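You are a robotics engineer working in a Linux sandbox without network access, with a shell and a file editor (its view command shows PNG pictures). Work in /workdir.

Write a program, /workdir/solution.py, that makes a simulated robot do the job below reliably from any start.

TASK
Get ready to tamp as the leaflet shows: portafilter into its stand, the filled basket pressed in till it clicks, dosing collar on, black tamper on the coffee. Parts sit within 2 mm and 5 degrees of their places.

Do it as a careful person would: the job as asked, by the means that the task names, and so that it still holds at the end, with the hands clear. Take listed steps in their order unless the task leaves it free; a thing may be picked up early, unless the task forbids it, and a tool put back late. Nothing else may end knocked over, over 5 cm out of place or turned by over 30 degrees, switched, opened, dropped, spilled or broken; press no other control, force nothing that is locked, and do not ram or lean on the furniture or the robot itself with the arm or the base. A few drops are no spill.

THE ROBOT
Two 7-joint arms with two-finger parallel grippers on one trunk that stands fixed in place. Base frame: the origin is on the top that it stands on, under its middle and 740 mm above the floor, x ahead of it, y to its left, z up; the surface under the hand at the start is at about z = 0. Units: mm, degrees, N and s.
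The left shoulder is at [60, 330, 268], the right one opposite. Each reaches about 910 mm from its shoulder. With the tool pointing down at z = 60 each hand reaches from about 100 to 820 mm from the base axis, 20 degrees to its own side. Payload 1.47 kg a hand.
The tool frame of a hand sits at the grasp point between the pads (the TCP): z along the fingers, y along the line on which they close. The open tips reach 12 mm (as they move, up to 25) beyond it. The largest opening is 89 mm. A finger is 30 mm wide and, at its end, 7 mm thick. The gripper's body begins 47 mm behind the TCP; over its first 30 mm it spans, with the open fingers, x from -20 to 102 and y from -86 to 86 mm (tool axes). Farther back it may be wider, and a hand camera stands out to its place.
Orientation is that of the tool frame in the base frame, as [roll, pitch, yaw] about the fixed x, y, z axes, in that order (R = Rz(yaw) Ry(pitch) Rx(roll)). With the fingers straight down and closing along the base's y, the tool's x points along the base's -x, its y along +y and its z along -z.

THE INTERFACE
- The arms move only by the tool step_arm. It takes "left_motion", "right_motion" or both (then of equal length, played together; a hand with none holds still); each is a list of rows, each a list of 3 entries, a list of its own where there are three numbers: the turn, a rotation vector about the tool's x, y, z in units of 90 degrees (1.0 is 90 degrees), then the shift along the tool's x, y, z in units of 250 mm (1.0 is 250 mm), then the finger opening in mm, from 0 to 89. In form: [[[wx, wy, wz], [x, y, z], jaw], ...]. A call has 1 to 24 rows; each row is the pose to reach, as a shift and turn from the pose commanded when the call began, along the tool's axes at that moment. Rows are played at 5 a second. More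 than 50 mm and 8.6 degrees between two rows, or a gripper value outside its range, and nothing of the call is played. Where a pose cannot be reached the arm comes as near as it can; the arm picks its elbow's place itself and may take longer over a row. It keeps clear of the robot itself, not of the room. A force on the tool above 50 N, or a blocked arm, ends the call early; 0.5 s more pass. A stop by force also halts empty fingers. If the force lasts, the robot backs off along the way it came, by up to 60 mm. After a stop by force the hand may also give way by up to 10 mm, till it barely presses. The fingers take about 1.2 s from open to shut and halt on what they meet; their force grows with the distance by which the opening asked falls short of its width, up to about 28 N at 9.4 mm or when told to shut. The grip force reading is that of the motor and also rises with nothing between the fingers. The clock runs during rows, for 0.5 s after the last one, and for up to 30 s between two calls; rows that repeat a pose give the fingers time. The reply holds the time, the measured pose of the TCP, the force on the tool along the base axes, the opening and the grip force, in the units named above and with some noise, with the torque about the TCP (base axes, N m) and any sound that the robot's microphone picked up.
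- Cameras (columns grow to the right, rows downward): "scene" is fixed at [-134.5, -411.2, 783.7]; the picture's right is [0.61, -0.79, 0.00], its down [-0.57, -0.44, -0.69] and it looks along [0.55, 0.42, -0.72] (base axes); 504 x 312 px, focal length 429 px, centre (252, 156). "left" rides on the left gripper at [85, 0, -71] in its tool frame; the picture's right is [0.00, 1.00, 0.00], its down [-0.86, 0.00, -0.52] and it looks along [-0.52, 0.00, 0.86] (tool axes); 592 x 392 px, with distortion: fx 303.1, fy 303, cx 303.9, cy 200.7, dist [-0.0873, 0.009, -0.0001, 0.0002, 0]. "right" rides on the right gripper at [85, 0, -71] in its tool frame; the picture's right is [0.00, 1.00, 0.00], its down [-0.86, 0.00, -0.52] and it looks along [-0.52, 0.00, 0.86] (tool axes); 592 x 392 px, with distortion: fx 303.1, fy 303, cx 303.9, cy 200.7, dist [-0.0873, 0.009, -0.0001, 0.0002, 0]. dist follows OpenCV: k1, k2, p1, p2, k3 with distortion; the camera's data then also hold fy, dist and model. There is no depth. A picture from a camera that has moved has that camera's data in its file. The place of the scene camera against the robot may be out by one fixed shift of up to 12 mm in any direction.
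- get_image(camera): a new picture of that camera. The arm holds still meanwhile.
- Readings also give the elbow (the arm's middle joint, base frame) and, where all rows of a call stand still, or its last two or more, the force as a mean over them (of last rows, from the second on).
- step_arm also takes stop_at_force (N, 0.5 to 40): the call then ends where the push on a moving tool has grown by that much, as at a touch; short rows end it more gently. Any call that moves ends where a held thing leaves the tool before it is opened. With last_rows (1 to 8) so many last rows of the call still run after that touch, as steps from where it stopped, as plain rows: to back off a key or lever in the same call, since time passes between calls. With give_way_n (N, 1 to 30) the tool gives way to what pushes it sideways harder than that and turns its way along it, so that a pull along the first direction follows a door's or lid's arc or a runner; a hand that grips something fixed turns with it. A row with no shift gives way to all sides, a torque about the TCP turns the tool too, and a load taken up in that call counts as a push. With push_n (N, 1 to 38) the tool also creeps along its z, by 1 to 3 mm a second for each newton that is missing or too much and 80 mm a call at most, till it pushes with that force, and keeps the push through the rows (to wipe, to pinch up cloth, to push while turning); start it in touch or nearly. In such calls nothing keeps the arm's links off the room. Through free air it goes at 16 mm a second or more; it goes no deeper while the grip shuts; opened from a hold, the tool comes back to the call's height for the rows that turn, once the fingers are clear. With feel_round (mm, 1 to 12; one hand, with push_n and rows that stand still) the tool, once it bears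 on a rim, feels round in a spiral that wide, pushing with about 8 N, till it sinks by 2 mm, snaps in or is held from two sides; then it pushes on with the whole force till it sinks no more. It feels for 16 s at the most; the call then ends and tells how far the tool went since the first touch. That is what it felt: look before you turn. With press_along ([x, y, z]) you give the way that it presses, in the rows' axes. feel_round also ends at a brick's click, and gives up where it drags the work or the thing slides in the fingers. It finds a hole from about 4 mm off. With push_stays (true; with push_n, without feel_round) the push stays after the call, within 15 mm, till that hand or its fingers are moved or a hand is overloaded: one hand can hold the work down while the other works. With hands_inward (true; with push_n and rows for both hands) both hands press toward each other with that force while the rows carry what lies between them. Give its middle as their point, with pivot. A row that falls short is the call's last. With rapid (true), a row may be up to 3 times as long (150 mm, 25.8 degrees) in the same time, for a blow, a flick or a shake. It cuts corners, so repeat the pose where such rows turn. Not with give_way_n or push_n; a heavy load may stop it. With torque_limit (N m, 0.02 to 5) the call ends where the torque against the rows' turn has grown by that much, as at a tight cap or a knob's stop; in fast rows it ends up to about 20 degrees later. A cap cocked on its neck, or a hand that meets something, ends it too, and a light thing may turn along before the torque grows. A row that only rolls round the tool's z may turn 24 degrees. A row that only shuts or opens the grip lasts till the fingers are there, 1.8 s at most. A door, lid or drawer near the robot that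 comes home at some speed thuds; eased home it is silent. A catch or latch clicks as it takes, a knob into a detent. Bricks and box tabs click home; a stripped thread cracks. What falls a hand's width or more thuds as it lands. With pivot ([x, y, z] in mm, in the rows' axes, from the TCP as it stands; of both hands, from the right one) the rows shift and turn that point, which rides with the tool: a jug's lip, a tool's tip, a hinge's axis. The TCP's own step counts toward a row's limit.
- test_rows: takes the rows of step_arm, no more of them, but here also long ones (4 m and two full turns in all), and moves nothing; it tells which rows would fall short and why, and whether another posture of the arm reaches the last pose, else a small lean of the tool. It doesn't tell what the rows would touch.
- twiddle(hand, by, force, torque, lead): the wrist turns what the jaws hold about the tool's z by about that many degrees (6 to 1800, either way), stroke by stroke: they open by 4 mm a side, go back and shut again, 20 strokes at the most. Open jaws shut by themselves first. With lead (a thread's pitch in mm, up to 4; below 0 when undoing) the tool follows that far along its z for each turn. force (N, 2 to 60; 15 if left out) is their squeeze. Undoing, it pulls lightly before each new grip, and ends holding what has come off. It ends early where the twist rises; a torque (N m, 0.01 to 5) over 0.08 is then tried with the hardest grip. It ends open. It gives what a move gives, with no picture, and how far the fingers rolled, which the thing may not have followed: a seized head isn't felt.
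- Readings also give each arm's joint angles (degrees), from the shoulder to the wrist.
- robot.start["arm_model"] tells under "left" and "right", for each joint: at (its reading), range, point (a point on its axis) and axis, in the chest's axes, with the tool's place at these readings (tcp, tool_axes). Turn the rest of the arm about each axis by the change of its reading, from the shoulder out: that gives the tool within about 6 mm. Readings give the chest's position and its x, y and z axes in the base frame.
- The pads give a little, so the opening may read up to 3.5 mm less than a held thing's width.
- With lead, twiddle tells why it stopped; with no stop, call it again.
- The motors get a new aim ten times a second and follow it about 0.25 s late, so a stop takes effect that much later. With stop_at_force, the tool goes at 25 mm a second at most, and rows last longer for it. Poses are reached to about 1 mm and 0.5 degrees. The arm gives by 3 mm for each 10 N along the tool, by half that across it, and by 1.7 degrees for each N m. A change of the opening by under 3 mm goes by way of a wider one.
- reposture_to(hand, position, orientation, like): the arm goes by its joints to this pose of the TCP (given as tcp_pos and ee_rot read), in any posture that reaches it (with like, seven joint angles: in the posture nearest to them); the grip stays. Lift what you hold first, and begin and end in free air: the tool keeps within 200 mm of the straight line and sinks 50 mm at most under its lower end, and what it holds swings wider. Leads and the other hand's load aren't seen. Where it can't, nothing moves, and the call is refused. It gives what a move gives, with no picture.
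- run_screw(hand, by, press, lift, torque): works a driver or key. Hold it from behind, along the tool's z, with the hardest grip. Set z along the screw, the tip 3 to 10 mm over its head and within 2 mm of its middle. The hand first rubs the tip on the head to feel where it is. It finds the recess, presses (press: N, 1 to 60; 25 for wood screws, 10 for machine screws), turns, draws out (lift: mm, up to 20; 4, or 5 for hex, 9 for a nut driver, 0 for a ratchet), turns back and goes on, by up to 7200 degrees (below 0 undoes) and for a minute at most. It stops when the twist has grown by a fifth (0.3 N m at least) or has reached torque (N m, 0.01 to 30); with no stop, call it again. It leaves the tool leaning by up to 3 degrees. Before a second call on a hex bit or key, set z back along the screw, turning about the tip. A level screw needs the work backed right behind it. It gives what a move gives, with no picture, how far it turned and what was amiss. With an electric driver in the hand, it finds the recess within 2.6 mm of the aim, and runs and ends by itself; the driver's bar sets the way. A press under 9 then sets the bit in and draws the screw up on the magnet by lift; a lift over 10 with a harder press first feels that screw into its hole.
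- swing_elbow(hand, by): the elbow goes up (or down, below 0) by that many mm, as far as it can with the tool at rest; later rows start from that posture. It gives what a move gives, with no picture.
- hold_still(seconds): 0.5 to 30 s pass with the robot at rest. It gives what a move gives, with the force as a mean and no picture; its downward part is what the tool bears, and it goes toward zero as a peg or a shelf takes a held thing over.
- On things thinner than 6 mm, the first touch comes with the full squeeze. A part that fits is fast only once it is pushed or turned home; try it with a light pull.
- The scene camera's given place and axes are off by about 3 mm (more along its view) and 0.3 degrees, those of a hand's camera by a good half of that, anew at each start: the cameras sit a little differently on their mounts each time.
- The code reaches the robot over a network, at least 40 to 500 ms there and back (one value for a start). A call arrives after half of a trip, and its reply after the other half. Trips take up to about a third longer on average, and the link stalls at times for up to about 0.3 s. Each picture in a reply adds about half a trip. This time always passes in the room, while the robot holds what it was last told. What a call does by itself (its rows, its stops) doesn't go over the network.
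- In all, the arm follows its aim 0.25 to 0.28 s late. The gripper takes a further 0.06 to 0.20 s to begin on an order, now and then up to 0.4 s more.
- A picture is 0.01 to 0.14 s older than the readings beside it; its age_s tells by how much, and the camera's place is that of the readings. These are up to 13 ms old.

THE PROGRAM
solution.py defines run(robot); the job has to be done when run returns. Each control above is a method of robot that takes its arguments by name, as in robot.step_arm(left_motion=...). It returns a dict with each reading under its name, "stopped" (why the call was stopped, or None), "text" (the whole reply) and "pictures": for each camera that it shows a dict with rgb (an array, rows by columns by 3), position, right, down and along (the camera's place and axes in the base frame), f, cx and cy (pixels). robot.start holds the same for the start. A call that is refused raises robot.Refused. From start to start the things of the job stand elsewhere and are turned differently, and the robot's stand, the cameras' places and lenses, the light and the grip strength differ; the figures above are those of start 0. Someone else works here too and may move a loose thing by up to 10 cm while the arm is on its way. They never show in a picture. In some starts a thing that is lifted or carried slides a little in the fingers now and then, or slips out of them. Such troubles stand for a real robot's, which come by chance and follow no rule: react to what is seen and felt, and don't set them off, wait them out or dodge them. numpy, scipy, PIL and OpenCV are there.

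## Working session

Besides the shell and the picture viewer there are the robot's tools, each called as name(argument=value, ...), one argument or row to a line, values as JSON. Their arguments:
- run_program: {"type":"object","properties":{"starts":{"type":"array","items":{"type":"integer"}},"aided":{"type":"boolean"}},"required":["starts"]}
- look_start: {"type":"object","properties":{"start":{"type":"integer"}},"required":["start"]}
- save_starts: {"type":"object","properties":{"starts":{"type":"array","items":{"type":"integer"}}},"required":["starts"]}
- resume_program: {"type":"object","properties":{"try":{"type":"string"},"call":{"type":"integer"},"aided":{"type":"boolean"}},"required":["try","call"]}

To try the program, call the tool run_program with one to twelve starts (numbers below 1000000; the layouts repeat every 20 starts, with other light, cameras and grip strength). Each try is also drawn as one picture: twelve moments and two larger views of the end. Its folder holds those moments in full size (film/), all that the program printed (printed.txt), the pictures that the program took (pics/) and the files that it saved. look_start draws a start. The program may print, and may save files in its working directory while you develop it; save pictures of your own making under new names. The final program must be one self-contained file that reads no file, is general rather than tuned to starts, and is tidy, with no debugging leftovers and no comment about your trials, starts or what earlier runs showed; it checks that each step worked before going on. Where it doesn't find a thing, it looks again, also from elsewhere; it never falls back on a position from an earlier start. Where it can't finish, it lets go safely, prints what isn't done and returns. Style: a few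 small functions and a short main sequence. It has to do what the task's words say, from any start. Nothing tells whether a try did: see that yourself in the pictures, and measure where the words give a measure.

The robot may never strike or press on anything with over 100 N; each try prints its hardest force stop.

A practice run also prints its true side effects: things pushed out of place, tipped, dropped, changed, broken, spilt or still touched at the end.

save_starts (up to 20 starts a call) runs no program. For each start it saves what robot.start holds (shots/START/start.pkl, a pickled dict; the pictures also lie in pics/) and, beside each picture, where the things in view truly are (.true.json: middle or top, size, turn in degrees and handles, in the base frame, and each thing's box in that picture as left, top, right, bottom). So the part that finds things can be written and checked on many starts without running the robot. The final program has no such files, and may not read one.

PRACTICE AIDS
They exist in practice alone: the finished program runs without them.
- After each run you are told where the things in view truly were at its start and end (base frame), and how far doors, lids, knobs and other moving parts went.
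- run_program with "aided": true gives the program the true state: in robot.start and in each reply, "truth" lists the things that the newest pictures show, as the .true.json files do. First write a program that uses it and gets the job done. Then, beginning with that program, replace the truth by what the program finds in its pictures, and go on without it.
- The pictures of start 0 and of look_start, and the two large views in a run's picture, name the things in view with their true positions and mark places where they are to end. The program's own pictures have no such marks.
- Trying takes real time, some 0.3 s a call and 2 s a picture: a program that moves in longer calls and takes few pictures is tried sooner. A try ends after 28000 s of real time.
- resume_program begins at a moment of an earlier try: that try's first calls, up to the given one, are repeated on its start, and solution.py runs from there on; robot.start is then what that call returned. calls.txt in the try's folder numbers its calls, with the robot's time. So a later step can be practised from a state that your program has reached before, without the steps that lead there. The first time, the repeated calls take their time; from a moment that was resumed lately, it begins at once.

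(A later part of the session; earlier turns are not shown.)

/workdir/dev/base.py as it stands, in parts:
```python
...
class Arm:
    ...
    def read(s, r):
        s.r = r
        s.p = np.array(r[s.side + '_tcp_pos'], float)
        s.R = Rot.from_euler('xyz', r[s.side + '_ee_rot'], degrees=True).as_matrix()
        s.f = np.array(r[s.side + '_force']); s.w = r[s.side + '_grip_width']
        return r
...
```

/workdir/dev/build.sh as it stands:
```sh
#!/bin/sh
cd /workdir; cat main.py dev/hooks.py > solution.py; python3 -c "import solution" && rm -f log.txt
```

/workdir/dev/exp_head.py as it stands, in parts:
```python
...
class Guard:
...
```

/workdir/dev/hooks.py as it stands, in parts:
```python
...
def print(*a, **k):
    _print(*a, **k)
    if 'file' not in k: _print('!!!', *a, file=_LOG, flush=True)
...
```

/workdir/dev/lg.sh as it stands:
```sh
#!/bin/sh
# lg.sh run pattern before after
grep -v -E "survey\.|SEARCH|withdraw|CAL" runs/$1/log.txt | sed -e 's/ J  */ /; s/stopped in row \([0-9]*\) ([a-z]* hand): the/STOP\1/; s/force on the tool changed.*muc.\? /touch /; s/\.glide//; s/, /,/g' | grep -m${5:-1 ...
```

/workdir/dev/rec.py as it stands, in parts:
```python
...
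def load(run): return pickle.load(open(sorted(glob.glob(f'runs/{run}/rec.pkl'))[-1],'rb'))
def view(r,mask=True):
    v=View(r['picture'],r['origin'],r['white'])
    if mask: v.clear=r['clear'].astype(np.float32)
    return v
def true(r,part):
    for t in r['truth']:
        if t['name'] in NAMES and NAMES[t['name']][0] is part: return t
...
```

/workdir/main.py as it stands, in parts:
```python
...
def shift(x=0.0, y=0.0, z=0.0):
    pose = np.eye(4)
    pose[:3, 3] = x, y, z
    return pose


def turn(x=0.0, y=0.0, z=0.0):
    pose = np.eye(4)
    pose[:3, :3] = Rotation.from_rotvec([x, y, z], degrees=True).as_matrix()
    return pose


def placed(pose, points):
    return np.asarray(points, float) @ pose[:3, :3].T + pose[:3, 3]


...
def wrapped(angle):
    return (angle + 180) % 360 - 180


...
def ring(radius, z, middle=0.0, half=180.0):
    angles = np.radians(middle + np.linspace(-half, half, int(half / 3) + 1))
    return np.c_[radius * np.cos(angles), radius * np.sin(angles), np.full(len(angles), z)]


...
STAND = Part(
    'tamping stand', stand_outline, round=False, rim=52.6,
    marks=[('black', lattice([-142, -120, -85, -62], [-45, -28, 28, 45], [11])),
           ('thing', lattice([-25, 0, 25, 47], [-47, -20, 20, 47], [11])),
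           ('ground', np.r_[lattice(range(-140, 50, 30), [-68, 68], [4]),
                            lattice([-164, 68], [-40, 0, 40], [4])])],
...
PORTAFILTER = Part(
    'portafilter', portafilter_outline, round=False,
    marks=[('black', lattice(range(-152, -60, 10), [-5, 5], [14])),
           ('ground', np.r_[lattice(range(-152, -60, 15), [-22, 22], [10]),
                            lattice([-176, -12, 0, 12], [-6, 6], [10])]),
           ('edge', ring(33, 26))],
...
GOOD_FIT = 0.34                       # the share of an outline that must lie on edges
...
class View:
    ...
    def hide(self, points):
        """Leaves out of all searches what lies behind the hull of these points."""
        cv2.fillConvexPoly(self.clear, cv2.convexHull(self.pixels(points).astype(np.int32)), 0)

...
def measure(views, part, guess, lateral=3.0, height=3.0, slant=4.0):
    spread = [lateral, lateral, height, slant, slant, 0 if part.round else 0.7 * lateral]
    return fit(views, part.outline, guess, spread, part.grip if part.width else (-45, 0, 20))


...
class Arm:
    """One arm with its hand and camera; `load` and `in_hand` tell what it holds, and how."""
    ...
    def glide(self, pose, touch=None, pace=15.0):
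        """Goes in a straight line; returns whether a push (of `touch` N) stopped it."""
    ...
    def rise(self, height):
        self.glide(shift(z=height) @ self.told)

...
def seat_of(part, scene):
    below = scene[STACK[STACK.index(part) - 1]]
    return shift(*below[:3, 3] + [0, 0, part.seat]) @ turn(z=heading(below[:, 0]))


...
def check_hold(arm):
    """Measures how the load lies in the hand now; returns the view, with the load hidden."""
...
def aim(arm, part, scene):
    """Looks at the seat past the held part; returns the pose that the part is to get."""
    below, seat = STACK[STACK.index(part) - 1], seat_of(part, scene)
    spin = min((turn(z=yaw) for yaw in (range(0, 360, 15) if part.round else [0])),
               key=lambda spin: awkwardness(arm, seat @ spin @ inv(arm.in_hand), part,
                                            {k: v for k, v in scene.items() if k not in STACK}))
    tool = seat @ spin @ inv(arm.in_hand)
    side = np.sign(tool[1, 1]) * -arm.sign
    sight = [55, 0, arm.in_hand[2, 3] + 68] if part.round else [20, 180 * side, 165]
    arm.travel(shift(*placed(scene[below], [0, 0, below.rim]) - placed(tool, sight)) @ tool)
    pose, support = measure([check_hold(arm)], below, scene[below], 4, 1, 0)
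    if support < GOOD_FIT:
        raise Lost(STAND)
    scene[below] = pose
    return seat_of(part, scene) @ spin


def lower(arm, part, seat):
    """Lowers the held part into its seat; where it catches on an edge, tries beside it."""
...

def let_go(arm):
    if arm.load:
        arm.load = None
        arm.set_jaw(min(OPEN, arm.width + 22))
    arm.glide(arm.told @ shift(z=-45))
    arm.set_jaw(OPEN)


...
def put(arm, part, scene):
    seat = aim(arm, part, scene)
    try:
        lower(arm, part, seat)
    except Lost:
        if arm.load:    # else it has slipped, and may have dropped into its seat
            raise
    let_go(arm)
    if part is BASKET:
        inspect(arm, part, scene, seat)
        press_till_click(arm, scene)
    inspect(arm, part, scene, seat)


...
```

run_program(
  starts=[21,22,27,45,46,49,50,51,52,53,54,55],
  aided=true,
)

```text
start 21: the program ran to its end; ended at 369 s after 197 calls; force stops 0; side effects: none; picture: runs/021_start21/film.png
truly, at the start (base frame, mm): tamping stand middle [315.0, -39.0, 28.0], turned -89.0 degrees; bottomless portafilter middle [206.0, 101.0, 19.0], turned 76.0 degrees; dosing collar middle [398.0, -175.0, 22.0], turned -82.0 degrees; black tamper middle [411.0, -311.0, 52.0], turned 21.0 degrees; filled coffee basket middle [291.0, -364.0, 17.0], turned 129.0 degrees; tamping leaflet middle [612.0, -130.0, 133.0], turned -88.0 degrees; empty filter basket middle [283.0, -188.0, 20.0], turned -82.0 degrees; tamping fittings board middle [350.0, -232.0, 4.0], turned -82.0 degrees; tamping parts board middle [340.0, 157.0, 4.0], turned -98.0 degrees
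truly, at the end (base frame, mm): tamping stand middle [315.0, -39.0, 28.0], turned -89.0 degrees; bottomless portafilter middle [297.0, -38.0, 53.0], turned -90.0 degrees; dosing collar middle [363.0, -37.0, 75.0], turned -82.0 degrees; black tamper middle [363.0, -38.0, 100.0], turned 39.0 degrees; filled coffee basket middle [363.0, -37.0, 56.0], turned 154.0 degrees; green t-shirt middle [253.0, 583.0, 44.0], its own corners (two of the hem, then the upper outer ends) [[244.0, 677.0, 4.0], [272.0, 573.0, 2.0], [124.0, 664.0, 12.0], [312.0, 652.0, 1.0]], the middle of its top edge [220.0, 473.0, 4.0], 12% lying open; tamping fittings board middle [350.0, -232.0, 4.0], turned -82.0 degrees; empty filter basket middle [283.0, -188.0, 20.0], turned -82.0 degrees
Ready to tamp.

start 22: the program ran to its end; ended at 366 s after 241 calls; force stops 0; side effects: none; picture: runs/021_start22/film.png
truly, at the start (base frame, mm): tamping stand middle [302.0, 57.0, 28.0], turned -77.0 degrees; bottomless portafilter middle [310.0, 247.0, 21.0], turned 105.0 degrees; dosing collar middle [331.0, -114.0, 22.0], turned 3.0 degrees; black tamper middle [283.0, -280.0, 44.0], turned -132.0 degrees; filled coffee basket middle [173.0, -214.0, 20.0], turned 99.0 degrees; tamping leaflet middle [550.0, 51.0, 133.0], turned -90.0 degrees; tamping parts board middle [294.0, 273.0, 4.0], turned -84.0 degrees; tamping fittings board middle [290.0, -140.0, 4.0], turned -90.0 degrees; empty filter basket middle [230.0, -88.0, 20.0], turned -90.0 degrees
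truly, at the end (base frame, mm): tamping stand middle [302.0, 57.0, 28.0], turned -77.0 degrees; bottomless portafilter middle [283.0, 54.0, 53.0], turned -76.0 degrees; dosing collar middle [347.0, 69.0, 75.0], turned 31.0 degrees; black tamper middle [348.0, 69.0, 100.0], turned -106.0 degrees; filled coffee basket middle [347.0, 69.0, 56.0], turned 97.0 degrees; green t-shirt middle [202.0, 683.0, 44.0], its own corners (two of the hem, then the upper outer ends) [[194.0, 777.0, 4.0], [221.0, 673.0, 2.0], [73.0, 764.0, 12.0], [262.0, 752.0, 1.0]], the middle of its top edge [170.0, 573.0, 4.0], 12% lying open; tamping parts board middle [297.0, 265.0, 4.0], turned -86.0 degrees
Ready to tamp.

start 27: the program ran to its end; ended at 452 s after 285 calls; force stops 0; side effects: none; picture: runs/021_start27/film.png
truly, at the start (base frame, mm): tamping stand middle [301.0, 6.0, 28.0], turned 103.0 degrees; bottomless portafilter middle [240.0, 248.0, 21.0], turned 26.0 degrees; dosing collar middle [430.0, -167.0, 22.0], turned 41.0 degrees; black tamper middle [341.0, -304.0, 52.0], turned -163.0 degrees; filled coffee basket middle [218.0, -299.0, 20.0], turned 178.0 degrees; tamping leaflet middle [608.0, -17.0, 133.0], turned -93.0 degrees; tamping parts board middle [332.0, 227.0, 4.0], turned -83.0 degrees; tamping fittings board middle [350.0, -209.0, 4.0], turned -95.0 degrees; empty filter basket middle [295.0, -152.0, 20.0], turned -95.0 degrees
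truly, at the end (base frame, mm): tamping stand middle [301.0, 6.0, 28.0], turned 103.0 degrees; bottomless portafilter middle [319.0, 9.0, 53.0], turned 103.0 degrees; dosing collar middle [255.0, -7.0, 75.0], turned 39.0 degrees; black tamper middle [255.0, -6.0, 100.0], turned -140.0 degrees; filled coffee basket middle [255.0, -6.0, 56.0], turned 176.0 degrees; green t-shirt middle [252.0, 633.0, 44.0], its own corners (two of the hem, then the upper outer ends) [[244.0, 727.0, 4.0], [271.0, 623.0, 2.0], [123.0, 714.0, 12.0], [312.0, 702.0, 1.0]], the middle of its top edge [220.0, 523.0, 4.0], 12% lying open; tamping parts board middle [332.0, 227.0, 4.0], turned -83.0 degrees; tamping fittings board middle [350.0, -209.0, 4.0], turned -95.0 degrees
portafilter: the portafilter is not in the hand
dosing collar: the dosing collar is no longer where it was
Ready to tamp.

start 45: the program ran to its end; ended at 491 s after 326 calls; force stops 0; side effects: none; picture: runs/021_start45/film.png
truly, at the start (base frame, mm): tamping stand middle [323.0, 3.0, 28.0], turned -87.0 degrees; bottomless portafilter middle [302.0, 178.0, 21.0], turned 55.0 degrees; dosing collar middle [186.0, -155.0, 19.0], turned -3.0 degrees; black tamper middle [399.0, -352.0, 44.0], turned -98.0 degrees; filled coffee basket middle [203.0, -273.0, 18.0], turned -102.0 degrees; tamping leaflet middle [595.0, 10.0, 133.0], turned -92.0 degrees; tamping parts board middle [335.0, 208.0, 4.0], turned -90.0 degrees; tamping fittings board middle [340.0, -190.0, 4.0], turned -90.0 degrees; empty filter basket middle [280.0, -138.0, 20.0], turned -90.0 degrees
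truly, at the end (base frame, mm): tamping stand middle [323.0, 3.0, 28.0], turned -87.0 degrees; bottomless portafilter middle [306.0, 1.0, 53.0], turned -86.0 degrees; green t-shirt middle [252.0, 633.0, 44.0], its own corners (two of the hem, then the upper outer ends) [[244.0, 727.0, 4.0], [271.0, 623.0, 2.0], [123.0, 714.0, 12.0], [312.0, 702.0, 1.0]], the middle of its top edge [220.0, 523.0, 4.0], 12% lying open; tamping parts board middle [335.0, 208.0, 4.0], turned -90.0 degrees; tamping fittings board middle [340.0, -190.0, 4.0], turned -90.0 degrees
portafilter: the portafilter is not in the hand
filled basket: the filled basket is not in the hand
tamper: the tamper is no longer where it was
tamper: the tamper is not in the hand
Ready to tamp.

start 46: the program ran to its end; ended at 454 s after 267 calls; force stops 0; side effects: none; picture: runs/021_start46/film.png
truly, at the start (base frame, mm): tamping stand middle [336.0, 113.0, 28.0], turned -88.0 degrees; bottomless portafilter middle [273.0, 329.0, 21.0], turned -37.0 degrees; dosing collar middle [343.0, -173.0, 22.0], turned -114.0 degrees; black tamper middle [491.0, -176.0, 48.0], turned -50.0 degrees; filled coffee basket middle [225.0, -152.0, 20.0], turned 126.0 degrees; tamping fittings board middle [341.0, -90.0, 4.0], turned -89.0 degrees; empty filter basket middle [280.0, -39.0, 20.0], turned -89.0 degrees; tamping leaflet middle [614.0, 95.0, 133.0], turned -88.0 degrees; tamping parts board middle [340.0, 310.0, 4.0], turned -90.0 degrees
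truly, at the end (base frame, mm): tamping stand middle [336.0, 113.0, 28.0], turned -88.0 degrees; bottomless portafilter middle [319.0, 112.0, 53.0], turned -87.0 degrees; dosing collar middle [385.0, 115.0, 75.0], turned -96.0 degrees; black tamper middle [385.0, 115.0, 100.0], turned -48.0 degrees; filled coffee basket middle [384.0, 116.0, 56.0], turned 130.0 degrees; tamping parts board middle [343.0, 308.0, 4.0], turned -90.0 degrees; green t-shirt middle [252.0, 733.0, 44.0], its own corners (two of the hem, then the upper outer ends) [[244.0, 827.0, 4.0], [271.0, 723.0, 2.0], [123.0, 814.0, 12.0], [312.0, 802.0, 1.0]], the middle of its top edge [220.0, 623.0, 4.0], 12% lying open
filled basket: the filled basket is not in the hand
filled basket: the filled basket is not in the hand
filled basket: the filled basket is not in the hand
Ready to tamp.

start 49: the program ran to its end; ended at 397 s after 224 calls; force stops 0; side effects: none; picture: runs/021_start49/film.png
truly, at the start (base frame, mm): tamping stand middle [273.0, 19.0, 28.0], turned -83.0 degrees; bottomless portafilter middle [345.0, 151.0, 21.0], turned -85.0 degrees; dosing collar middle [366.0, -132.0, 22.0], turned 12.0 degrees; black tamper middle [409.0, -275.0, 52.0], turned -48.0 degrees; filled coffee basket middle [192.0, -291.0, 20.0], turned 170.0 degrees; tamping leaflet middle [570.0, 65.0, 133.0], turned -90.0 degrees; tamping parts board middle [290.0, 210.0, 4.0], turned -90.0 degrees; tamping fittings board middle [289.0, -193.0, 4.0], turned -91.0 degrees; empty filter basket middle [230.0, -139.0, 20.0], turned -91.0 degrees
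truly, at the end (base frame, mm): tamping stand middle [273.0, 19.0, 28.0], turned -83.0 degrees; bottomless portafilter middle [256.0, 17.0, 53.0], turned -85.0 degrees; dosing collar middle [321.0, 23.0, 75.0], turned 23.0 degrees; black tamper middle [322.0, 23.0, 100.0], turned -24.0 degrees; filled coffee basket middle [321.0, 24.0, 56.0], turned 175.0 degrees; green t-shirt middle [202.0, 633.0, 44.0], its own corners (two of the hem, then the upper outer ends) [[194.0, 727.0, 4.0], [221.0, 623.0, 2.0], [73.0, 714.0, 12.0], [262.0, 702.0, 1.0]], the middle of its top edge [170.0, 523.0, 4.0], 12% lying open; tamping parts board middle [290.0, 210.0, 4.0], turned -90.0 degrees; tamping fittings board middle [289.0, -193.0, 4.0], turned -91.0 degrees
dosing collar: the dosing collar is no longer where it was
Ready to tamp.

start 50: the program ran to its end; ended at 478 s after 264 calls; force stops 0; side effects: none; picture: runs/021_start50/film.png
truly, at the start (base frame, mm): tamping stand middle [344.0, -83.0, 28.0], turned -95.0 degrees; bottomless portafilter middle [382.0, 136.0, 21.0], turned 131.0 degrees; dosing collar middle [422.0, -209.0, 22.0], turned -77.0 degrees; black tamper middle [396.0, -447.0, 44.0], turned 102.0 degrees; filled coffee basket middle [236.0, -406.0, 19.0], turned -117.0 degrees; tamping leaflet middle [607.0, -50.0, 133.0], turned -90.0 degrees; tamping parts board middle [331.0, 121.0, 4.0], turned -97.0 degrees; empty filter basket middle [279.0, -243.0, 20.0], turned -88.0 degrees; tamping fittings board middle [341.0, -293.0, 4.0], turned -88.0 degrees
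truly, at the end (base frame, mm): tamping stand middle [344.0, -83.0, 28.0], turned -95.0 degrees; bottomless portafilter middle [327.0, -83.0, 53.0], turned -95.0 degrees; dosing collar middle [392.0, -88.0, 75.0], turned -82.0 degrees; black tamper middle [392.0, -88.0, 100.0], turned 96.0 degrees; filled coffee basket middle [392.0, -88.0, 56.0], turned -76.0 degrees; green t-shirt middle [252.0, 533.0, 44.0], its own corners (two of the hem, then the upper outer ends) [[244.0, 627.0, 4.0], [272.0, 523.0, 2.0], [123.0, 614.0, 12.0], [312.0, 602.0, 1.0]], the middle of its top edge [220.0, 423.0, 4.0], 12% lying open; tamping fittings board middle [341.0, -293.0, 4.0], turned -88.0 degrees; empty filter basket middle [279.0, -243.0, 20.0], turned -88.0 degrees
tamper: the tamper is no longer where it was
tamper: the tamper is not in the hand
Ready to tamp.

start 51: the program ran to its end; ended at 415 s after 245 calls; force stops 0; side effects: none; picture: runs/021_start51/film.png
truly, at the start (base frame, mm): tamping stand middle [329.0, 10.0, 28.0], turned -90.0 degrees; bottomless portafilter middle [257.0, 191.0, 21.0], turned -146.0 degrees; dosing collar middle [226.0, -242.0, 22.0], turned 163.0 degrees; black tamper middle [465.0, -316.0, 48.0], turned -171.0 degrees; filled coffee basket middle [372.0, -352.0, 12.0], turned 19.0 degrees; tamping leaflet middle [611.0, 24.0, 133.0], turned -92.0 degrees; tamping fittings board middle [340.0, -190.0, 4.0], turned -90.0 degrees; empty filter basket middle [280.0, -138.0, 20.0], turned -90.0 degrees; tamping parts board middle [331.0, 201.0, 4.0], turned -90.0 degrees
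truly, at the end (base frame, mm): tamping stand middle [330.0, 10.0, 28.0], turned -90.0 degrees; bottomless portafilter middle [312.0, 9.0, 53.0], turned -90.0 degrees; dosing collar middle [377.0, 8.0, 75.0], turned 153.0 degrees; black tamper middle [377.0, 8.0, 100.0], turned -153.0 degrees; filled coffee basket middle [377.0, 8.0, 56.0], turned 63.0 degrees; green t-shirt middle [252.0, 633.0, 44.0], its own corners (two of the hem, then the upper outer ends) [[244.0, 727.0, 4.0], [271.0, 623.0, 2.0], [123.0, 714.0, 12.0], [312.0, 702.0, 1.0]], the middle of its top edge [220.0, 523.0, 4.0], 12% lying open; tamping parts board middle [331.0, 201.0, 4.0], turned -90.0 degrees; tamping fittings board middle [340.0, -190.0, 4.0], turned -90.0 degrees
Ready to tamp.

start 52: the program ran to its end; ended at 362 s after 229 calls; force stops 0; side effects: none; picture: runs/021_start52/film.png
truly, at the start (base frame, mm): tamping stand middle [371.0, 2.0, 28.0], turned 82.0 degrees; bottomless portafilter middle [303.0, 297.0, 21.0], turned -149.0 degrees; dosing collar middle [132.0, -172.0, 14.0], turned -87.0 degrees; black tamper middle [347.0, -320.0, 49.0], turned -115.0 degrees; filled coffee basket middle [234.0, -280.0, 20.0], turned -146.0 degrees; tamping leaflet middle [610.0, 64.0, 133.0], turned -90.0 degrees; tamping parts board middle [350.0, 226.0, 4.0], turned -79.0 degrees; tamping fittings board middle [348.0, -195.0, 4.0], turned -91.0 degrees; empty filter basket middle [289.0, -142.0, 20.0], turned -91.0 degrees
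truly, at the end (base frame, mm): tamping stand middle [371.0, 2.0, 28.0], turned 82.0 degrees; bottomless portafilter middle [387.0, -2.0, 53.0], turned 82.0 degrees; dosing collar middle [323.0, 7.0, 75.0], turned -80.0 degrees; filled coffee basket middle [323.0, 7.0, 56.0], turned -124.0 degrees; green t-shirt middle [252.0, 633.0, 44.0], its own corners (two of the hem, then the upper outer ends) [[244.0, 727.0, 4.0], [271.0, 623.0, 2.0], [123.0, 714.0, 12.0], [312.0, 702.0, 1.0]], the middle of its top edge [220.0, 523.0, 4.0], 12% lying open; tamping parts board middle [350.0, 226.0, 4.0], turned -79.0 degrees; tamping fittings board middle [348.0, -195.0, 4.0], turned -91.0 degrees
Ready to tamp.

start 53: the program ran to its end; ended at 377 s after 244 calls; force stops 0; side effects: none; picture: runs/021_start53/film.png
truly, at the start (base frame, mm): tamping stand middle [313.0, 13.0, 28.0], turned -100.0 degrees; bottomless portafilter middle [237.0, 202.0, 19.0], turned 87.0 degrees; dosing collar middle [406.0, -165.0, 22.0], turned -99.0 degrees; black tamper middle [366.0, -288.0, 52.0], turned -57.0 degrees; filled coffee basket middle [225.0, -306.0, 17.0], turned -176.0 degrees; tamping leaflet middle [603.0, 26.0, 133.0], turned -90.0 degrees; tamping parts board middle [363.0, 212.0, 4.0], turned -89.0 degrees; empty filter basket middle [292.0, -146.0, 20.0], turned -99.0 degrees; tamping fittings board middle [344.0, -206.0, 4.0], turned -99.0 degrees
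truly, at the end (base frame, mm): tamping stand middle [313.0, 13.0, 28.0], turned -100.0 degrees; bottomless portafilter middle [296.0, 15.0, 53.0], turned -99.0 degrees; dosing collar middle [361.0, 6.0, 75.0], turned -92.0 degrees; filled coffee basket middle [361.0, 5.0, 56.0], turned -167.0 degrees; green t-shirt middle [252.0, 633.0, 44.0], its own corners (two of the hem, then the upper outer ends) [[244.0, 727.0, 4.0], [271.0, 623.0, 2.0], [123.0, 714.0, 12.0], [312.0, 702.0, 1.0]], the middle of its top edge [220.0, 523.0, 4.0], 12% lying open; tamping parts board middle [363.0, 212.0, 4.0], turned -89.0 degrees; tamping fittings board middle [344.0, -206.0, 4.0], turned -99.0 degrees
tamper: the tamper is not in the hand
Ready to tamp.

start 54: the program ran to its end; ended at 411 s after 254 calls; force stops 0; side effects: none; picture: runs/021_start54/film.png
truly, at the start (base frame, mm): tamping stand middle [223.0, 0.0, 28.0], turned -82.0 degrees; bottomless portafilter middle [247.0, 216.0, 21.0], turned 39.0 degrees; dosing collar middle [440.0, -142.0, 22.0], turned -131.0 degrees; black tamper middle [386.0, -293.0, 52.0], turned 104.0 degrees; filled coffee basket middle [263.0, -258.0, 20.0], turned -22.0 degrees; tamping leaflet middle [617.0, 19.0, 133.0], turned -89.0 degrees; tamping fittings board middle [340.0, -190.0, 4.0], turned -90.0 degrees; tamping parts board middle [335.0, 213.0, 4.0], turned -86.0 degrees; empty filter basket middle [280.0, -138.0, 20.0], turned -90.0 degrees
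truly, at the end (base frame, mm): tamping stand middle [223.0, 0.0, 28.0], turned -82.0 degrees; bottomless portafilter middle [206.0, -3.0, 53.0], turned -81.0 degrees; dosing collar middle [270.0, 7.0, 75.0], turned -135.0 degrees; black tamper middle [270.0, 8.0, 100.0], turned 125.0 degrees; filled coffee basket middle [270.0, 7.0, 56.0], turned -14.0 degrees; green t-shirt middle [252.0, 633.0, 44.0], its own corners (two of the hem, then the upper outer ends) [[244.0, 727.0, 4.0], [271.0, 623.0, 2.0], [123.0, 714.0, 12.0], [312.0, 702.0, 1.0]], the middle of its top edge [220.0, 523.0, 4.0], 12% lying open; tamping parts board middle [335.0, 213.0, 4.0], turned -86.0 degrees; tamping fittings board middle [340.0, -190.0, 4.0], turned -90.0 degrees
Ready to tamp.

start 55: the program ran to its end; ended at 341 s after 211 calls; force stops 0; side effects: none; picture: runs/021_start55/film.png
truly, at the start (base frame, mm): tamping stand middle [331.0, 17.0, 28.0], turned -92.0 degrees; bottomless portafilter middle [333.0, 288.0, 21.0], turned -102.0 degrees; dosing collar middle [371.0, -104.0, 22.0], turned 167.0 degrees; black tamper middle [370.0, -202.0, 52.0], turned -46.0 degrees; filled coffee basket middle [240.0, -253.0, 20.0], turned 25.0 degrees; empty filter basket middle [280.0, -138.0, 20.0], turned -90.0 degrees; tamping fittings board middle [340.0, -190.0, 4.0], turned -90.0 degrees; tamping parts board middle [340.0, 202.0, 4.0], turned -87.0 degrees; tamping leaflet middle [607.0, -45.0, 133.0], turned -86.0 degrees
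truly, at the end (base frame, mm): tamping stand middle [331.0, 17.0, 28.0], turned -92.0 degrees; bottomless portafilter middle [313.0, 18.0, 53.0], turned -92.0 degrees; dosing collar middle [379.0, 17.0, 75.0], turned 166.0 degrees; black tamper middle [378.0, 17.0, 100.0], turned -31.0 degrees; filled coffee basket middle [379.0, 16.0, 56.0], turned 24.0 degrees; green t-shirt middle [253.0, 633.0, 44.0], its own corners (two of the hem, then the upper outer ends) [[244.0, 727.0, 4.0], [272.0, 623.0, 2.0], [124.0, 714.0, 12.0], [312.0, 702.0, 1.0]], the middle of its top edge [220.0, 523.0, 4.0], 12% lying open; tamping parts board middle [340.0, 202.0, 4.0], turned -87.0 degrees; tamping fittings board middle [340.0, -190.0, 4.0], turned -90.0 degrees
Ready to tamp.
```

```bash
cd /workdir; cat > dev/acc.py <<'E'
import sys; sys.path.insert(0,'dev')
from rec import *
for run in sorted(r[5:] for a in sys.argv[1:] for r in glob.glob('runs/'+a)):
    R=load(run); T={}
    for r in R:
        for t in r['truth']: T[t['name']]=t
    s=T['tamping stand']; F=shift(*s['centre'][:2])@turn(z=s['yaw']+90)@shift(47.7)
    p=T['bottomless portafilter']; P=shift(*p['centre'][:2])@turn(z=p['yaw']+90)
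    out=f"{run[-7:]} pf mid {placed(inv(F),P[:3,3])[:2]+[65,0]} head {placed(inv(F),(P@shift(65))[:3,3])[:2]} yaw {wrapped(p['yaw']-s['yaw']):.0f} tilt {p['tilt']}"
    for n in ('filled coffee basket','dosing collar','black tamper'):
        out+=f" | {placed(inv(F),T[n]['centre'])[:2]} z{T[n]['centre'][2]:.0f} t{T[n]['tilt']}"
    print(out)
E
python3 dev/acc.py '021_*' '018_*'; dev/lg.sh 021_start22 "aim" 26 0
```

```text
start20 pf mid [ 0.  -0.3] head [0.  0.8] yaw 1 tilt 0 | [-0.   1.1] z56 t0 | [0.9 1.3] z75 t0 | [0.2 0.1] z100 t0
start21 pf mid [ 0.3 -0.7] head [ 0.3 -0.7] yaw 0 tilt 0 | [0.3 0.2] z56 t0 | [0.3 0.2] z75 t0 | [-0.7  0.2] z100 t0
start22 pf mid [-1.1  0.2] head [-1.1  1.3] yaw 1 tilt 0 | [-447.6 -234. ] z12 t0 | [ -57.9 -173.1] z22 t0 | [-142.  -324.1] z44 t0
start23 pf mid [1.3 0.6] head [ 1.3 -0.6] yaw -1 tilt 0 | [ 1.3 -0.7] z56 t0 | [ 0.3 -0.7] z75 t0 | [ 2.3 -1.7] z100 t0
start25 pf mid [-0.8 -2.1] head [-0.8 -0.9] yaw 1 tilt 0 | [-0.7 -1.5] z56 t0 | [-0.7 -1.5] z75 t0 | [-0.7 -1.5] z100 t0
start26 pf mid [ 0.2 -1.4] head [ 0.2 -0.3] yaw 1 tilt 0 | [ 0.3 -0.7] z56 t0 | [ 0.3 -0.7] z75 t0 | [1.3 0.3] z100 t0
start27 pf mid [0.1 0.9] head [0.1 0.9] yaw 0 tilt 0 | [-0.4  0.4] z56 t0 | [-0.4  0.4] z75 t0 | [190.5 480.7] z24 t97
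start28 pf mid [-1.7  0.7] head [-1.7 -0.5] yaw -1 tilt 0 | [-0.7 -0.2] z56 t0 | [-0.7  0.8] z75 t0 | [-1.7 -0.2] z100 t0
start29 pf mid [-0.9 -0.8] head [-0.9 -0.8] yaw 0 tilt 0 | [-0.3  0.2] z56 t0 | [-0.3  0.2] z75 t0 | [-0.3  0.2] z100 t0
start31 pf mid [ 0.3 -1. ] head [0.3 1.3] yaw 2 tilt 0 | [0.3 1. ] z56 t0 | [1.3 1. ] z75 t0 | [1.3 1. ] z100 t0
start34 pf mid [ 1.  -0.7] head [1.  0.4] yaw 1 tilt 0 | [1.8 0.1] z56 t0 | [1.8 0.1] z75 t0 | [1.9 1.1] z100 t0
_start4 pf mid [ 0.2 -0.1] head [ 0.2 -0.1] yaw 0 tilt 0 | [0.6 0.9] z56 t0 | [0.6 0.9] z75 t0 | [0.6 0.9] z100 t0
start21 pf mid [-0.7  1.3] head [-0.7  0.2] yaw -1 tilt 0 | [0.3 1.2] z56 t0 | [0.3 1.2] z75 t0 | [0.3 0.2] z100 t0
start22 pf mid [-1.9  1.4] head [-1.9  2.5] yaw 1 tilt 0 | [-1.2  1.6] z56 t0 | [-1.2  1.6] z75 t0 | [-0.2  1.3] z100 t0
start27 pf mid [-0.9  1.1] head [-0.9  1.1] yaw 0 tilt 0 | [-0.2  1.3] z56 t0 | [0.  2.3] z75 t0 | [-0.2  1.3] z100 t0
start45 pf mid [ 0.2 -1.1] head [0.2 0. ] yaw 1 tilt 0 | [0.4 0.5] z56 t0 | [-0.6  0.5] z75 t0 | [-0.6  1.5] z100 t0
start46 pf mid [ 0.3 -0.4] head [0.3 0.7] yaw 1 tilt 0 | [0.4 1.3] z56 t0 | [1.3 0.3] z75 t0 | [1.3 0.3] z100 t0
start49 pf mid [0.2 0.1] head [ 0.1 -2.2] yaw -2 tilt 0 | [ 0.6 -0.9] z56 t0 | [ 0.4 -1.9] z75 t0 | [ 1.4 -2. ] z100 t0
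start50 pf mid [ 0.4 -1.5] head [ 0.4 -1.5] yaw 0 tilt 0 | [ 0.6 -0.8] z56 t0 | [ 0.6 -0.8] z75 t0 | [ 0.6 -0.8] z100 t0
start51 pf mid [-0.7 -1. ] head [-0.7 -1. ] yaw 0 tilt 0 | [-0.7 -2. ] z56 t0 | [-0.7 -2. ] z75 t0 | [-0.7 -2. ] z100 t0
start52 pf mid [0.9 1.7] head [0.9 1.7] yaw 0 tilt 0 | [0.5 1.7] z56 t0 | [0.5 1.7] z75 t0 | [0.5 1.7] z100 t0
start53 pf mid [ 0.2 -1. ] head [0.2 0.2] yaw 1 tilt 0 | [1.  0.5] z56 t0 | [0.8 1.4] z75 t0 | [0.8 1.4] z100 t0
start54 pf mid [ 0.  -0.6] head [0.  0.5] yaw 1 tilt 0 | [-0.2  0.4] z56 t0 | [-0.2  0.4] z75 t0 | [-0.   1.4] z100 t0
start55 pf mid [-0.7  0.4] head [-0.7  0.4] yaw 0 tilt 0 | [0.3 0.7] z56 t0 | [0.3 1.7] z75 t0 | [-0.7  1.6] z100 t0
15 38.9 pick.reach_round.hover_over.travel l [315.2,250.6,156.5] [-178.8,2.2,-164.3] F [-0.1,-0.4,-0.7] w 88.6 [17,-40,0,164,0,54,-147]  
   FIT hover_over [2] portafilter 1.25 [245.5 229.2  -1.7] tilt 7.7 moved [4.3 5. ] ERR [-3.2 -0.4 -4.1 -0.4  7.7]
18 test_rows every row is in reach
19 44.7 pick.reach_round.descend l [310.9,255.4,69.7] [-174.4,1.0,-165.7] F [0.3,0.2,0.2] w 49.8 
   FIT reach_round [3] portafilter 0.54 [246.5 229.9   8.2] tilt 5.7 moved [9.9 4.5] ERR [-1.1  0.7  0.7 -0.2  5.7]
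   FIT reach_round [2,3] portafilter 0.51 [247.5 229.7   6.5] tilt 7.5 moved [8.4 4.6] ERR [-0.3  0.8 -0.8 -0.3  7.5]
22 48.4 pick.reach_round.descend l [318.8,251.0,35.5] [-172.5,-3.0,-165.9] F [0.4,0.5,1.0] w 49.8 
23 50.1 pick.set_jaw l [318.9,251.2,36.0] [-172.7,-3.2,-165.7] F [-0.1,-0.6,3.4] w 25.0 
   FIT check_hold [4] portafilter 0.49 [248.4 225.    7.6] tilt 6.5 moved [4.8 2.9] ERR [-0.2 -0.1  0.1 -0.5  6.5]
26 53.9 pick.rise l [318.1,251.2,142.6] [-172.7,-3.4,-165.7] F [-0.1,-0.5,-2.4] w 25.0 
   FIT check_hold [5] portafilter 0.56 [246.2 226.4 115. ] tilt 0.1 moved [2.1 6.6] ERR [-0.7 -0.3  0.8  0.2  0.1]
29 57.7 aim.travel.carry l [312.7,238.4,167.1] [-179.2,-4.9,-122.5] F [-0.7,-0.7,-3.5] w 25.0 
```

```bash
cd /workdir; dev/lg.sh 021_start22 "let_go" 22 6 | cut -c1-150
cat > dev/e4.py <<'E'

def run(robot):
    robot = Guard(robot); arm = Arm(robot, 'left'); arm.jaw = 0.0
    def rel(tag):
        T = {t['name']: t for t in robot.get_image(camera='left')['truth']}
        s, p = T['tamping stand'], T['bottomless portafilter']
        F = shift(*s['centre'][:2]) @ turn(z=s['yaw'] + 90) @ shift(47.7)
        P = shift(*p['centre'][:2]) @ turn(z=p['yaw'] + 90)
        print(tag, 'stand', s['centre'], s['yaw'], 'mid', placed(inv(F), P[:3, 3])[:2] + [65, 0], 'head', placed(inv(F), (P @ shift(65))[:3, 3])[:2], 'yaw', p['yaw'] - s['yaw'], 'z', p['centre'][2], p['tilt'])
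        return F
    F = rel('start'); arm.rise(1.5)
    for way in ([1, 0, 0], [-1, 0, 0], [0, 1, 0], [0, -1, 0]):
        for k in range(4):
            arm.glide(shift(*F[:3, :3] @ way * (6 if k == 0 else 2.3)) @ arm.told, pace=1.5)
            rel(f'{way} {k} F {arm.force:.1f}')
E
cat main.py dev/exp_head.py dev/e4.py > solution.py
```

```text
19 44.7 pick.reach_round.descend l [310.9,255.4,69.7] [-174.4,1.0,-165.7] F [0.3,0.2,0.2] w 49.8 
   FIT reach_round [3] portafilter 0.54 [246.5 229.9   8.2] tilt 5.7 moved [9.9 4.5] ERR [-1.1  0.7  0.7 -0.2  5.7]
   FIT reach_round [2,3] portafilter 0.51 [247.5 229.7   6.5] tilt 7.5 moved [8.4 4.6] ERR [-0.3  0.8 -0.8 -0.3  7.5]
22 48.4 pick.reach_round.descend l [318.8,251.0,35.5] [-172.5,-3.0,-165.9] F [0.4,0.5,1.0] w 49.8 
23 50.1 pick.set_jaw l [318.9,251.2,36.0] [-172.7,-3.2,-165.7] F [-0.1,-0.6,3.4] w 25.0 
   FIT check_hold [4] portafilter 0.49 [248.4 225.    7.6] tilt 6.5 moved [4.8 2.9] ERR [-0.2 -0.1  0.1 -0.5  6.5]
26 53.9 pick.rise l [318.1,251.2,142.6] [-172.7,-3.4,-165.7] F [-0.1,-0.5,-2.4] w 25.0 
   FIT check_hold [5] portafilter 0.56 [246.2 226.4 115. ] tilt 0.1 moved [2.1 6.6] ERR [-0.7 -0.3  0.8  0.2  0.1]
29 57.7 aim.travel.carry l [312.7,238.4,167.1] [-179.2,-4.9,-122.5] F [-0.7,-0.7,-3.5] w 25.0 
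30 60.0 aim.travel.carry l [306.0,229.6,189.4] [178.5,-0.3,-78.8] F [0.5,-0.2,-3.1] w 24.9 
31 62.2 aim.travel.carry l [297.2,223.4,215.2] [-177.1,2.3,-34.7] F [0.5,-0.1,-3.3] w 24.9 
32 64.5 aim.travel.carry l [289.3,218.3,239.0] [-172.7,-3.3,9.8] F [0.0,0.5,-3.2] w 24.9 
33 66.4 put.aim.travel l [289.4,219.2,237.6] [-172.7,-3.2,10.0] F [0.8,0.0,-3.3] w 24.9 [33,-43,0,151,-8,75,45]  
   FIT check_hold [6] portafilter 0.60 [362.3 236.3 206.1] tilt 5.3 moved [4.5 5.2] ERR [ 0.4 -0.4  1.5 -0.7  0.3]
   FIT aim [6] tamping stand 0.67 [348.4  68.8   0.1] tilt 0.0 moved [1.4 0.5] ERR [0.  0.7 0.1 0.5 0. ]
36 77.2 put.lower l [276.3,47.9,111.8] [-168.3,-6.2,10.7] F [-0.3,-0.6,-3.2] w 24.9 
37 78.9 put.lower l [275.9,49.6,87.3] [-168.4,-6.2,10.7] F [0.7,-0.3,-2.6] w 24.9 
   FIT check_hold [7] portafilter 0.56 [347.8  70.2  52.5] tilt 4.6 moved [7.5 4.7] ERR [ 0.6 -0.4  1.4 -0.5  0.6]
40 81.3 put.lower l [275.6,47.4,88.2] [-166.5,-10.3,10.4] F [-0.3,0.2,-3.1] w 24.5 
41 85.5 put.lower l [273.7,46.5,70.9] [-166.5,-10.2,10.4] F [-0.3,-0.4,-3.1] w 24.5 STOP18 touch 
42 86.7 put.lower l [273.8,46.6,70.9] [-166.5,-10.2,10.4] F [-0.8,-0.8,-3.2] w 24.5 STOP3 touch 
   FIT check_hold [8] portafilter 0.51 [347.6  68.1  40.9] tilt 0.8 moved [1.  0.6] ERR [ 0.6 -1.   1.8 -0.4  0.8]
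45 89.5 put.let_go.set_jaw l [273.9,46.5,70.8] [-166.5,-10.2,10.4] F [-0.2,0.0,0.0] w 46.7 
46 91.0 put.let_go l [268.1,36.0,114.4] [-166.6,-10.2,10.4] F [-1.0,-0.3,0.7] w 46.7 
47 92.5 put.let_go.set_jaw l [268.5,36.7,114.5] [-166.5,-10.2,10.4] F [-0.3,-0.3,-0.3] w 88.6 
   FIT inspect [9] portafilter 0.54 [348.   68.2  41.7] tilt 0.1 moved [1.7 0.1] ERR [ 0.8 -1.   1.8 -0.5  0.1]
60 119.4 pick.reach_round.hover_over.travel r [173.7,-210.4,161.9] [-178.9,11.5,45.4] F [0.2,0.4,0.5] w 88.8 [45,-54,0,167,1,78,-1]  
   FIT hover_over [12] filled basket 1.53 [ 172.4 -213.6    7.5] tilt 1.5 moved [5.7 2.3] ERR [-0.4  0.5 -0.5  0.   1.5]
63 test_rows every row is in reach
```

resume_program(
  try="runs/021_start22",
  call=44,
  aided=true,
)

```text
start 22: the program ran to its end; ended at 119 s after 38 calls; force stops 0; side effects: tamp portafilter is still touched; picture: runs/022_start22/film.png
truly, at the start (base frame, mm): tamping stand middle [302.0, 57.0, 28.0], turned -77.0 degrees; bottomless portafilter middle [310.0, 247.0, 21.0], turned 105.0 degrees; dosing collar middle [331.0, -114.0, 22.0], turned 3.0 degrees; black tamper middle [283.0, -280.0, 44.0], turned -132.0 degrees; filled coffee basket middle [173.0, -214.0, 20.0], turned 99.0 degrees; tamping leaflet middle [550.0, 51.0, 133.0], turned -90.0 degrees; tamping parts board middle [294.0, 273.0, 4.0], turned -84.0 degrees; tamping fittings board middle [290.0, -140.0, 4.0], turned -90.0 degrees; empty filter basket middle [230.0, -88.0, 20.0], turned -90.0 degrees
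truly, at the end (base frame, mm): tamping stand middle [301.0, 62.0, 28.0], turned -79.0 degrees; bottomless portafilter middle [282.0, 57.0, 53.0], turned -77.0 degrees; dosing collar middle [331.0, -114.0, 22.0], turned 3.0 degrees; black tamper middle [283.0, -280.0, 44.0], turned -132.0 degrees; filled coffee basket middle [173.0, -214.0, 20.0], turned 99.0 degrees; empty filter basket middle [230.0, -88.0, 20.0], turned -90.0 degrees; tamping fittings board middle [290.0, -140.0, 4.0], turned -90.0 degrees; tamping parts board middle [297.0, 265.0, 4.0], turned -86.0 degrees; tamping leaflet middle [550.0, 51.0, 133.0], turned -90.0 degrees
start stand [302.0, 57.0, 28.0] -77.0 mid [-0.91  1.13] head [-0.92  2.26] yaw 1.0 z 53.0 0
[1, 0, 0] 0 F 10.4 stand [302.0, 57.0, 28.0] -77.0 mid [1.04 0.68] head [1.04 0.68] yaw 0.0 z 55.0 1
[1, 0, 0] 1 F 13.2 stand [302.0, 57.0, 28.0] -77.0 mid [2.01 0.45] head [2.01 0.45] yaw 0.0 z 54.0 0
[1, 0, 0] 2 F 13.7 stand [304.0, 58.0, 28.0] -77.0 mid [2.01 0.45] head [2.01 0.45] yaw 0.0 z 54.0 0
[1, 0, 0] 3 F 13.5 stand [312.0, 60.0, 28.0] -77.0 mid [ 0.81 -0.3 ] head [ 0.81 -0.3 ] yaw 0.0 z 54.0 1
[-1, 0, 0] 0 F 7.2 stand [312.0, 60.0, 28.0] -77.0 mid [-2.34 -0.6 ] head [-2.35  0.54] yaw 1.0 z 54.0 1
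[-1, 0, 0] 1 F 10.9 stand [312.0, 60.0, 28.0] -77.0 mid [-2.34 -0.6 ] head [-2.35  0.54] yaw 1.0 z 54.0 1
[-1, 0, 0] 2 F 11.9 stand [310.0, 59.0, 28.0] -77.0 mid [-2.11  0.38] head [-2.11  0.38] yaw 0.0 z 54.0 1
[-1, 0, 0] 3 F 12.5 stand [308.0, 59.0, 28.0] -77.0 mid [-3.31 -0.37] head [-3.31 -0.37] yaw 0.0 z 55.0 1
[0, 1, 0] 0 F 12.3 stand [307.0, 59.0, 28.0] -77.0 mid [-2.86  1.58] head [-2.87  0.44] yaw -1.0 z 56.0 1
[0, 1, 0] 1 F 13.3 stand [303.0, 61.0, 28.0] -78.0 mid [-2.68  2.2 ] head [-2.72 -0.07] yaw -2.0 z 57.0 2
[0, 1, 0] 2 F 13.0 stand [302.0, 62.0, 28.0] -78.0 mid [-2.68  2.2 ] head [-2.72 -0.07] yaw -2.0 z 57.0 2
[0, 1, 0] 3 F 12.4 stand [301.0, 62.0, 28.0] -79.0 mid [-1.54  2.64] head [-1.55  1.51] yaw -1.0 z 58.0 2
[0, -1, 0] 0 F 9.5 stand [301.0, 62.0, 28.0] -79.0 mid [-2.71  1.85] head [-2.72  0.72] yaw -1.0 z 56.0 1
[0, -1, 0] 1 F 7.0 stand [301.0, 62.0, 28.0] -79.0 mid [-2.71  1.85] head [-2.72  0.72] yaw -1.0 z 55.0 1
[0, -1, 0] 2 F 4.7 stand [301.0, 62.0, 28.0] -79.0 mid [-2.71  1.85] head [-2.72  0.72] yaw -1.0 z 55.0 1
[0, -1, 0] 3 F 13.0 stand [301.0, 62.0, 28.0] -79.0 mid [-2.3  -1.28] head [-2.34  0.99] yaw 2.0 z 53.0 1
```

```bash
cd /workdir; cat > dev/t_rel.py <<'E'
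import sys; sys.path.insert(0,'dev')
from rec import *
rows=[]
for run in sorted(r[5:] for a in sys.argv[1:] for r in glob.glob('runs/'+a)):
    R=load(run)
    ins=[i for i,r in enumerate(R) if r['who']=='inspect' and r['fits'][0]['part']=='portafilter']
    if not ins: continue
    i=ins[-1]; a=max(k for k in range(i) if any(f['who']=='aim' for f in R[k]['fits']))
    S=[f for f in R[a]['fits'] if f['who']=='aim'][0]['pose']; va=view(R[a])
    out=[]
    for k in (a+1,i-1,i):
        r=R[k]; v=view(r); P=r['fits'][0]['pose']
        if k==i:
            for x,rad,top in PORTAFILTER.posts: v.hide(placed(P@shift(x),np.r_[ring(rad,0),ring(top and rad,top)]))
        s,p=true(r,STAND),true(r,PORTAFILTER)
        F=shift(*s['centre'][:2])@turn(z=s['yaw']+90)@shift(47.7)
        pm=placed(P,[-65,0,13])
        tr=placed(inv(F),p['centre'])[:2]
        for St in (S,measure([v],STAND,S,1.5,1,0)[0],measure([va,v],STAND,S,1.5,1,0)[0]):
            out.append(placed(inv(St),pm)[:2]-tr)
    rows.append(out)
rows=np.array(rows); np.set_printoptions(precision=2)
print(len(rows)); 
for n,c in zip([f'{a}-{b}' for a in ('entry','seated','inspect') for b in ('aim','close','both')],rows.transpose(1,0,2)): print(n,'mean',c.mean(0),'sd',c.std(0),'max',abs(c).max(0))
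E
python3 dev/t_rel.py '021_*' '018_*' '017_*'
```

```text
Traceback (most recent call last):
  File "/workdir/dev/t_rel.py", line 5, in <module>
    R=load(run)
  File "/workdir/dev/rec.py", line 6, in load
    def load(run): return pickle.load(open(sorted(glob.glob(f'runs/{run}/rec.pkl'))[-1],'rb'))
                                           ~~~~~~~~~~~~~~~~~~~~~~~~~~~~~~~~~~~~~~~~^^^^
IndexError: list index out of range
```

```bash
cd /workdir; ls runs/*/rec.pkl | cut -c6-8 | uniq -c; python3 dev/t_rel.py '021_*' '018_*'
```

```text
      1 010
      8 011
     10 014
      8 016
     12 018
      1 020
     12 021
24
entry-aim mean [0.3  0.32] sd [0.85 0.86] max [2.28 1.89]
entry-close mean [ 1.27 -0.49] sd [2.07 1.17] max [6.67 2.56]
entry-both mean [ 0.24 -0.05] sd [0.86 0.6 ] max [2.38 1.42]
seated-aim mean [0.31 0.25] sd [0.82 0.86] max [1.78 1.7 ]
seated-close mean [0.96 0.03] sd [0.8 0.6] max [3.69 1.51]
seated-both mean [0.38 0.03] sd [0.76 0.55] max [2.01 1.29]
inspect-aim mean [0.43 0.43] sd [0.72 0.92] max [2.01 1.83]
inspect-close mean [0.43 0.4 ] sd [0.72 0.86] max [2.01 1.83]
inspect-both mean [0.49 0.22] sd [0.66 0.61] max [2.03 1.33]
```

```bash
cd /workdir; python3 - <<'E'
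s=open('main.py').read()
def rep(a,b,n=1):
    global s
    assert s.count(a)==n,(s.count(a),a)
    s=s.replace(a,b)
rep('''past the held part; returns the pose that the part is to get."""''','''past the held part; returns the pose it is to get, and the view."""''')
rep('''    pose, support = measure([check_hold(arm)], below, scene[below], 4, 1, 0)
''','''    view = check_hold(arm)
    pose, support = measure([view], below, scene[below], 4, 1, 0)
''')
rep('''    return seat_of(part, scene) @ spin
''','''    return seat_of(part, scene) @ spin, view
''')
rep('''def let_go(arm):''','''def centre(arm, scene, far_view):
    """Slides the seated portafilter to the middle of the play that its stand leaves it."""
    for _ in range(3):
        stand, support = measure([far_view, check_hold(arm)], STAND, scene[STAND], 1.5, 1, 0)
        error = (stand - arm.pose @ arm.in_hand)[:2, 3]
        if support < GOOD_FIT or not 0.7 < norm(error) < 3.5:
            return
        arm.glide(shift(*error) @ arm.told, touch=4)


def let_go(arm):''')
rep('''    seat = aim(arm, part, scene)
    try:
        lower(arm, part, seat)
''','''    seat, view = aim(arm, part, scene)
    try:
        lower(arm, part, seat)
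        if part is PORTAFILTER:
            centre(arm, scene, view)
''')
open('main.py','w').write(s)
E
dev/build.sh
```

```text
(no output)
```

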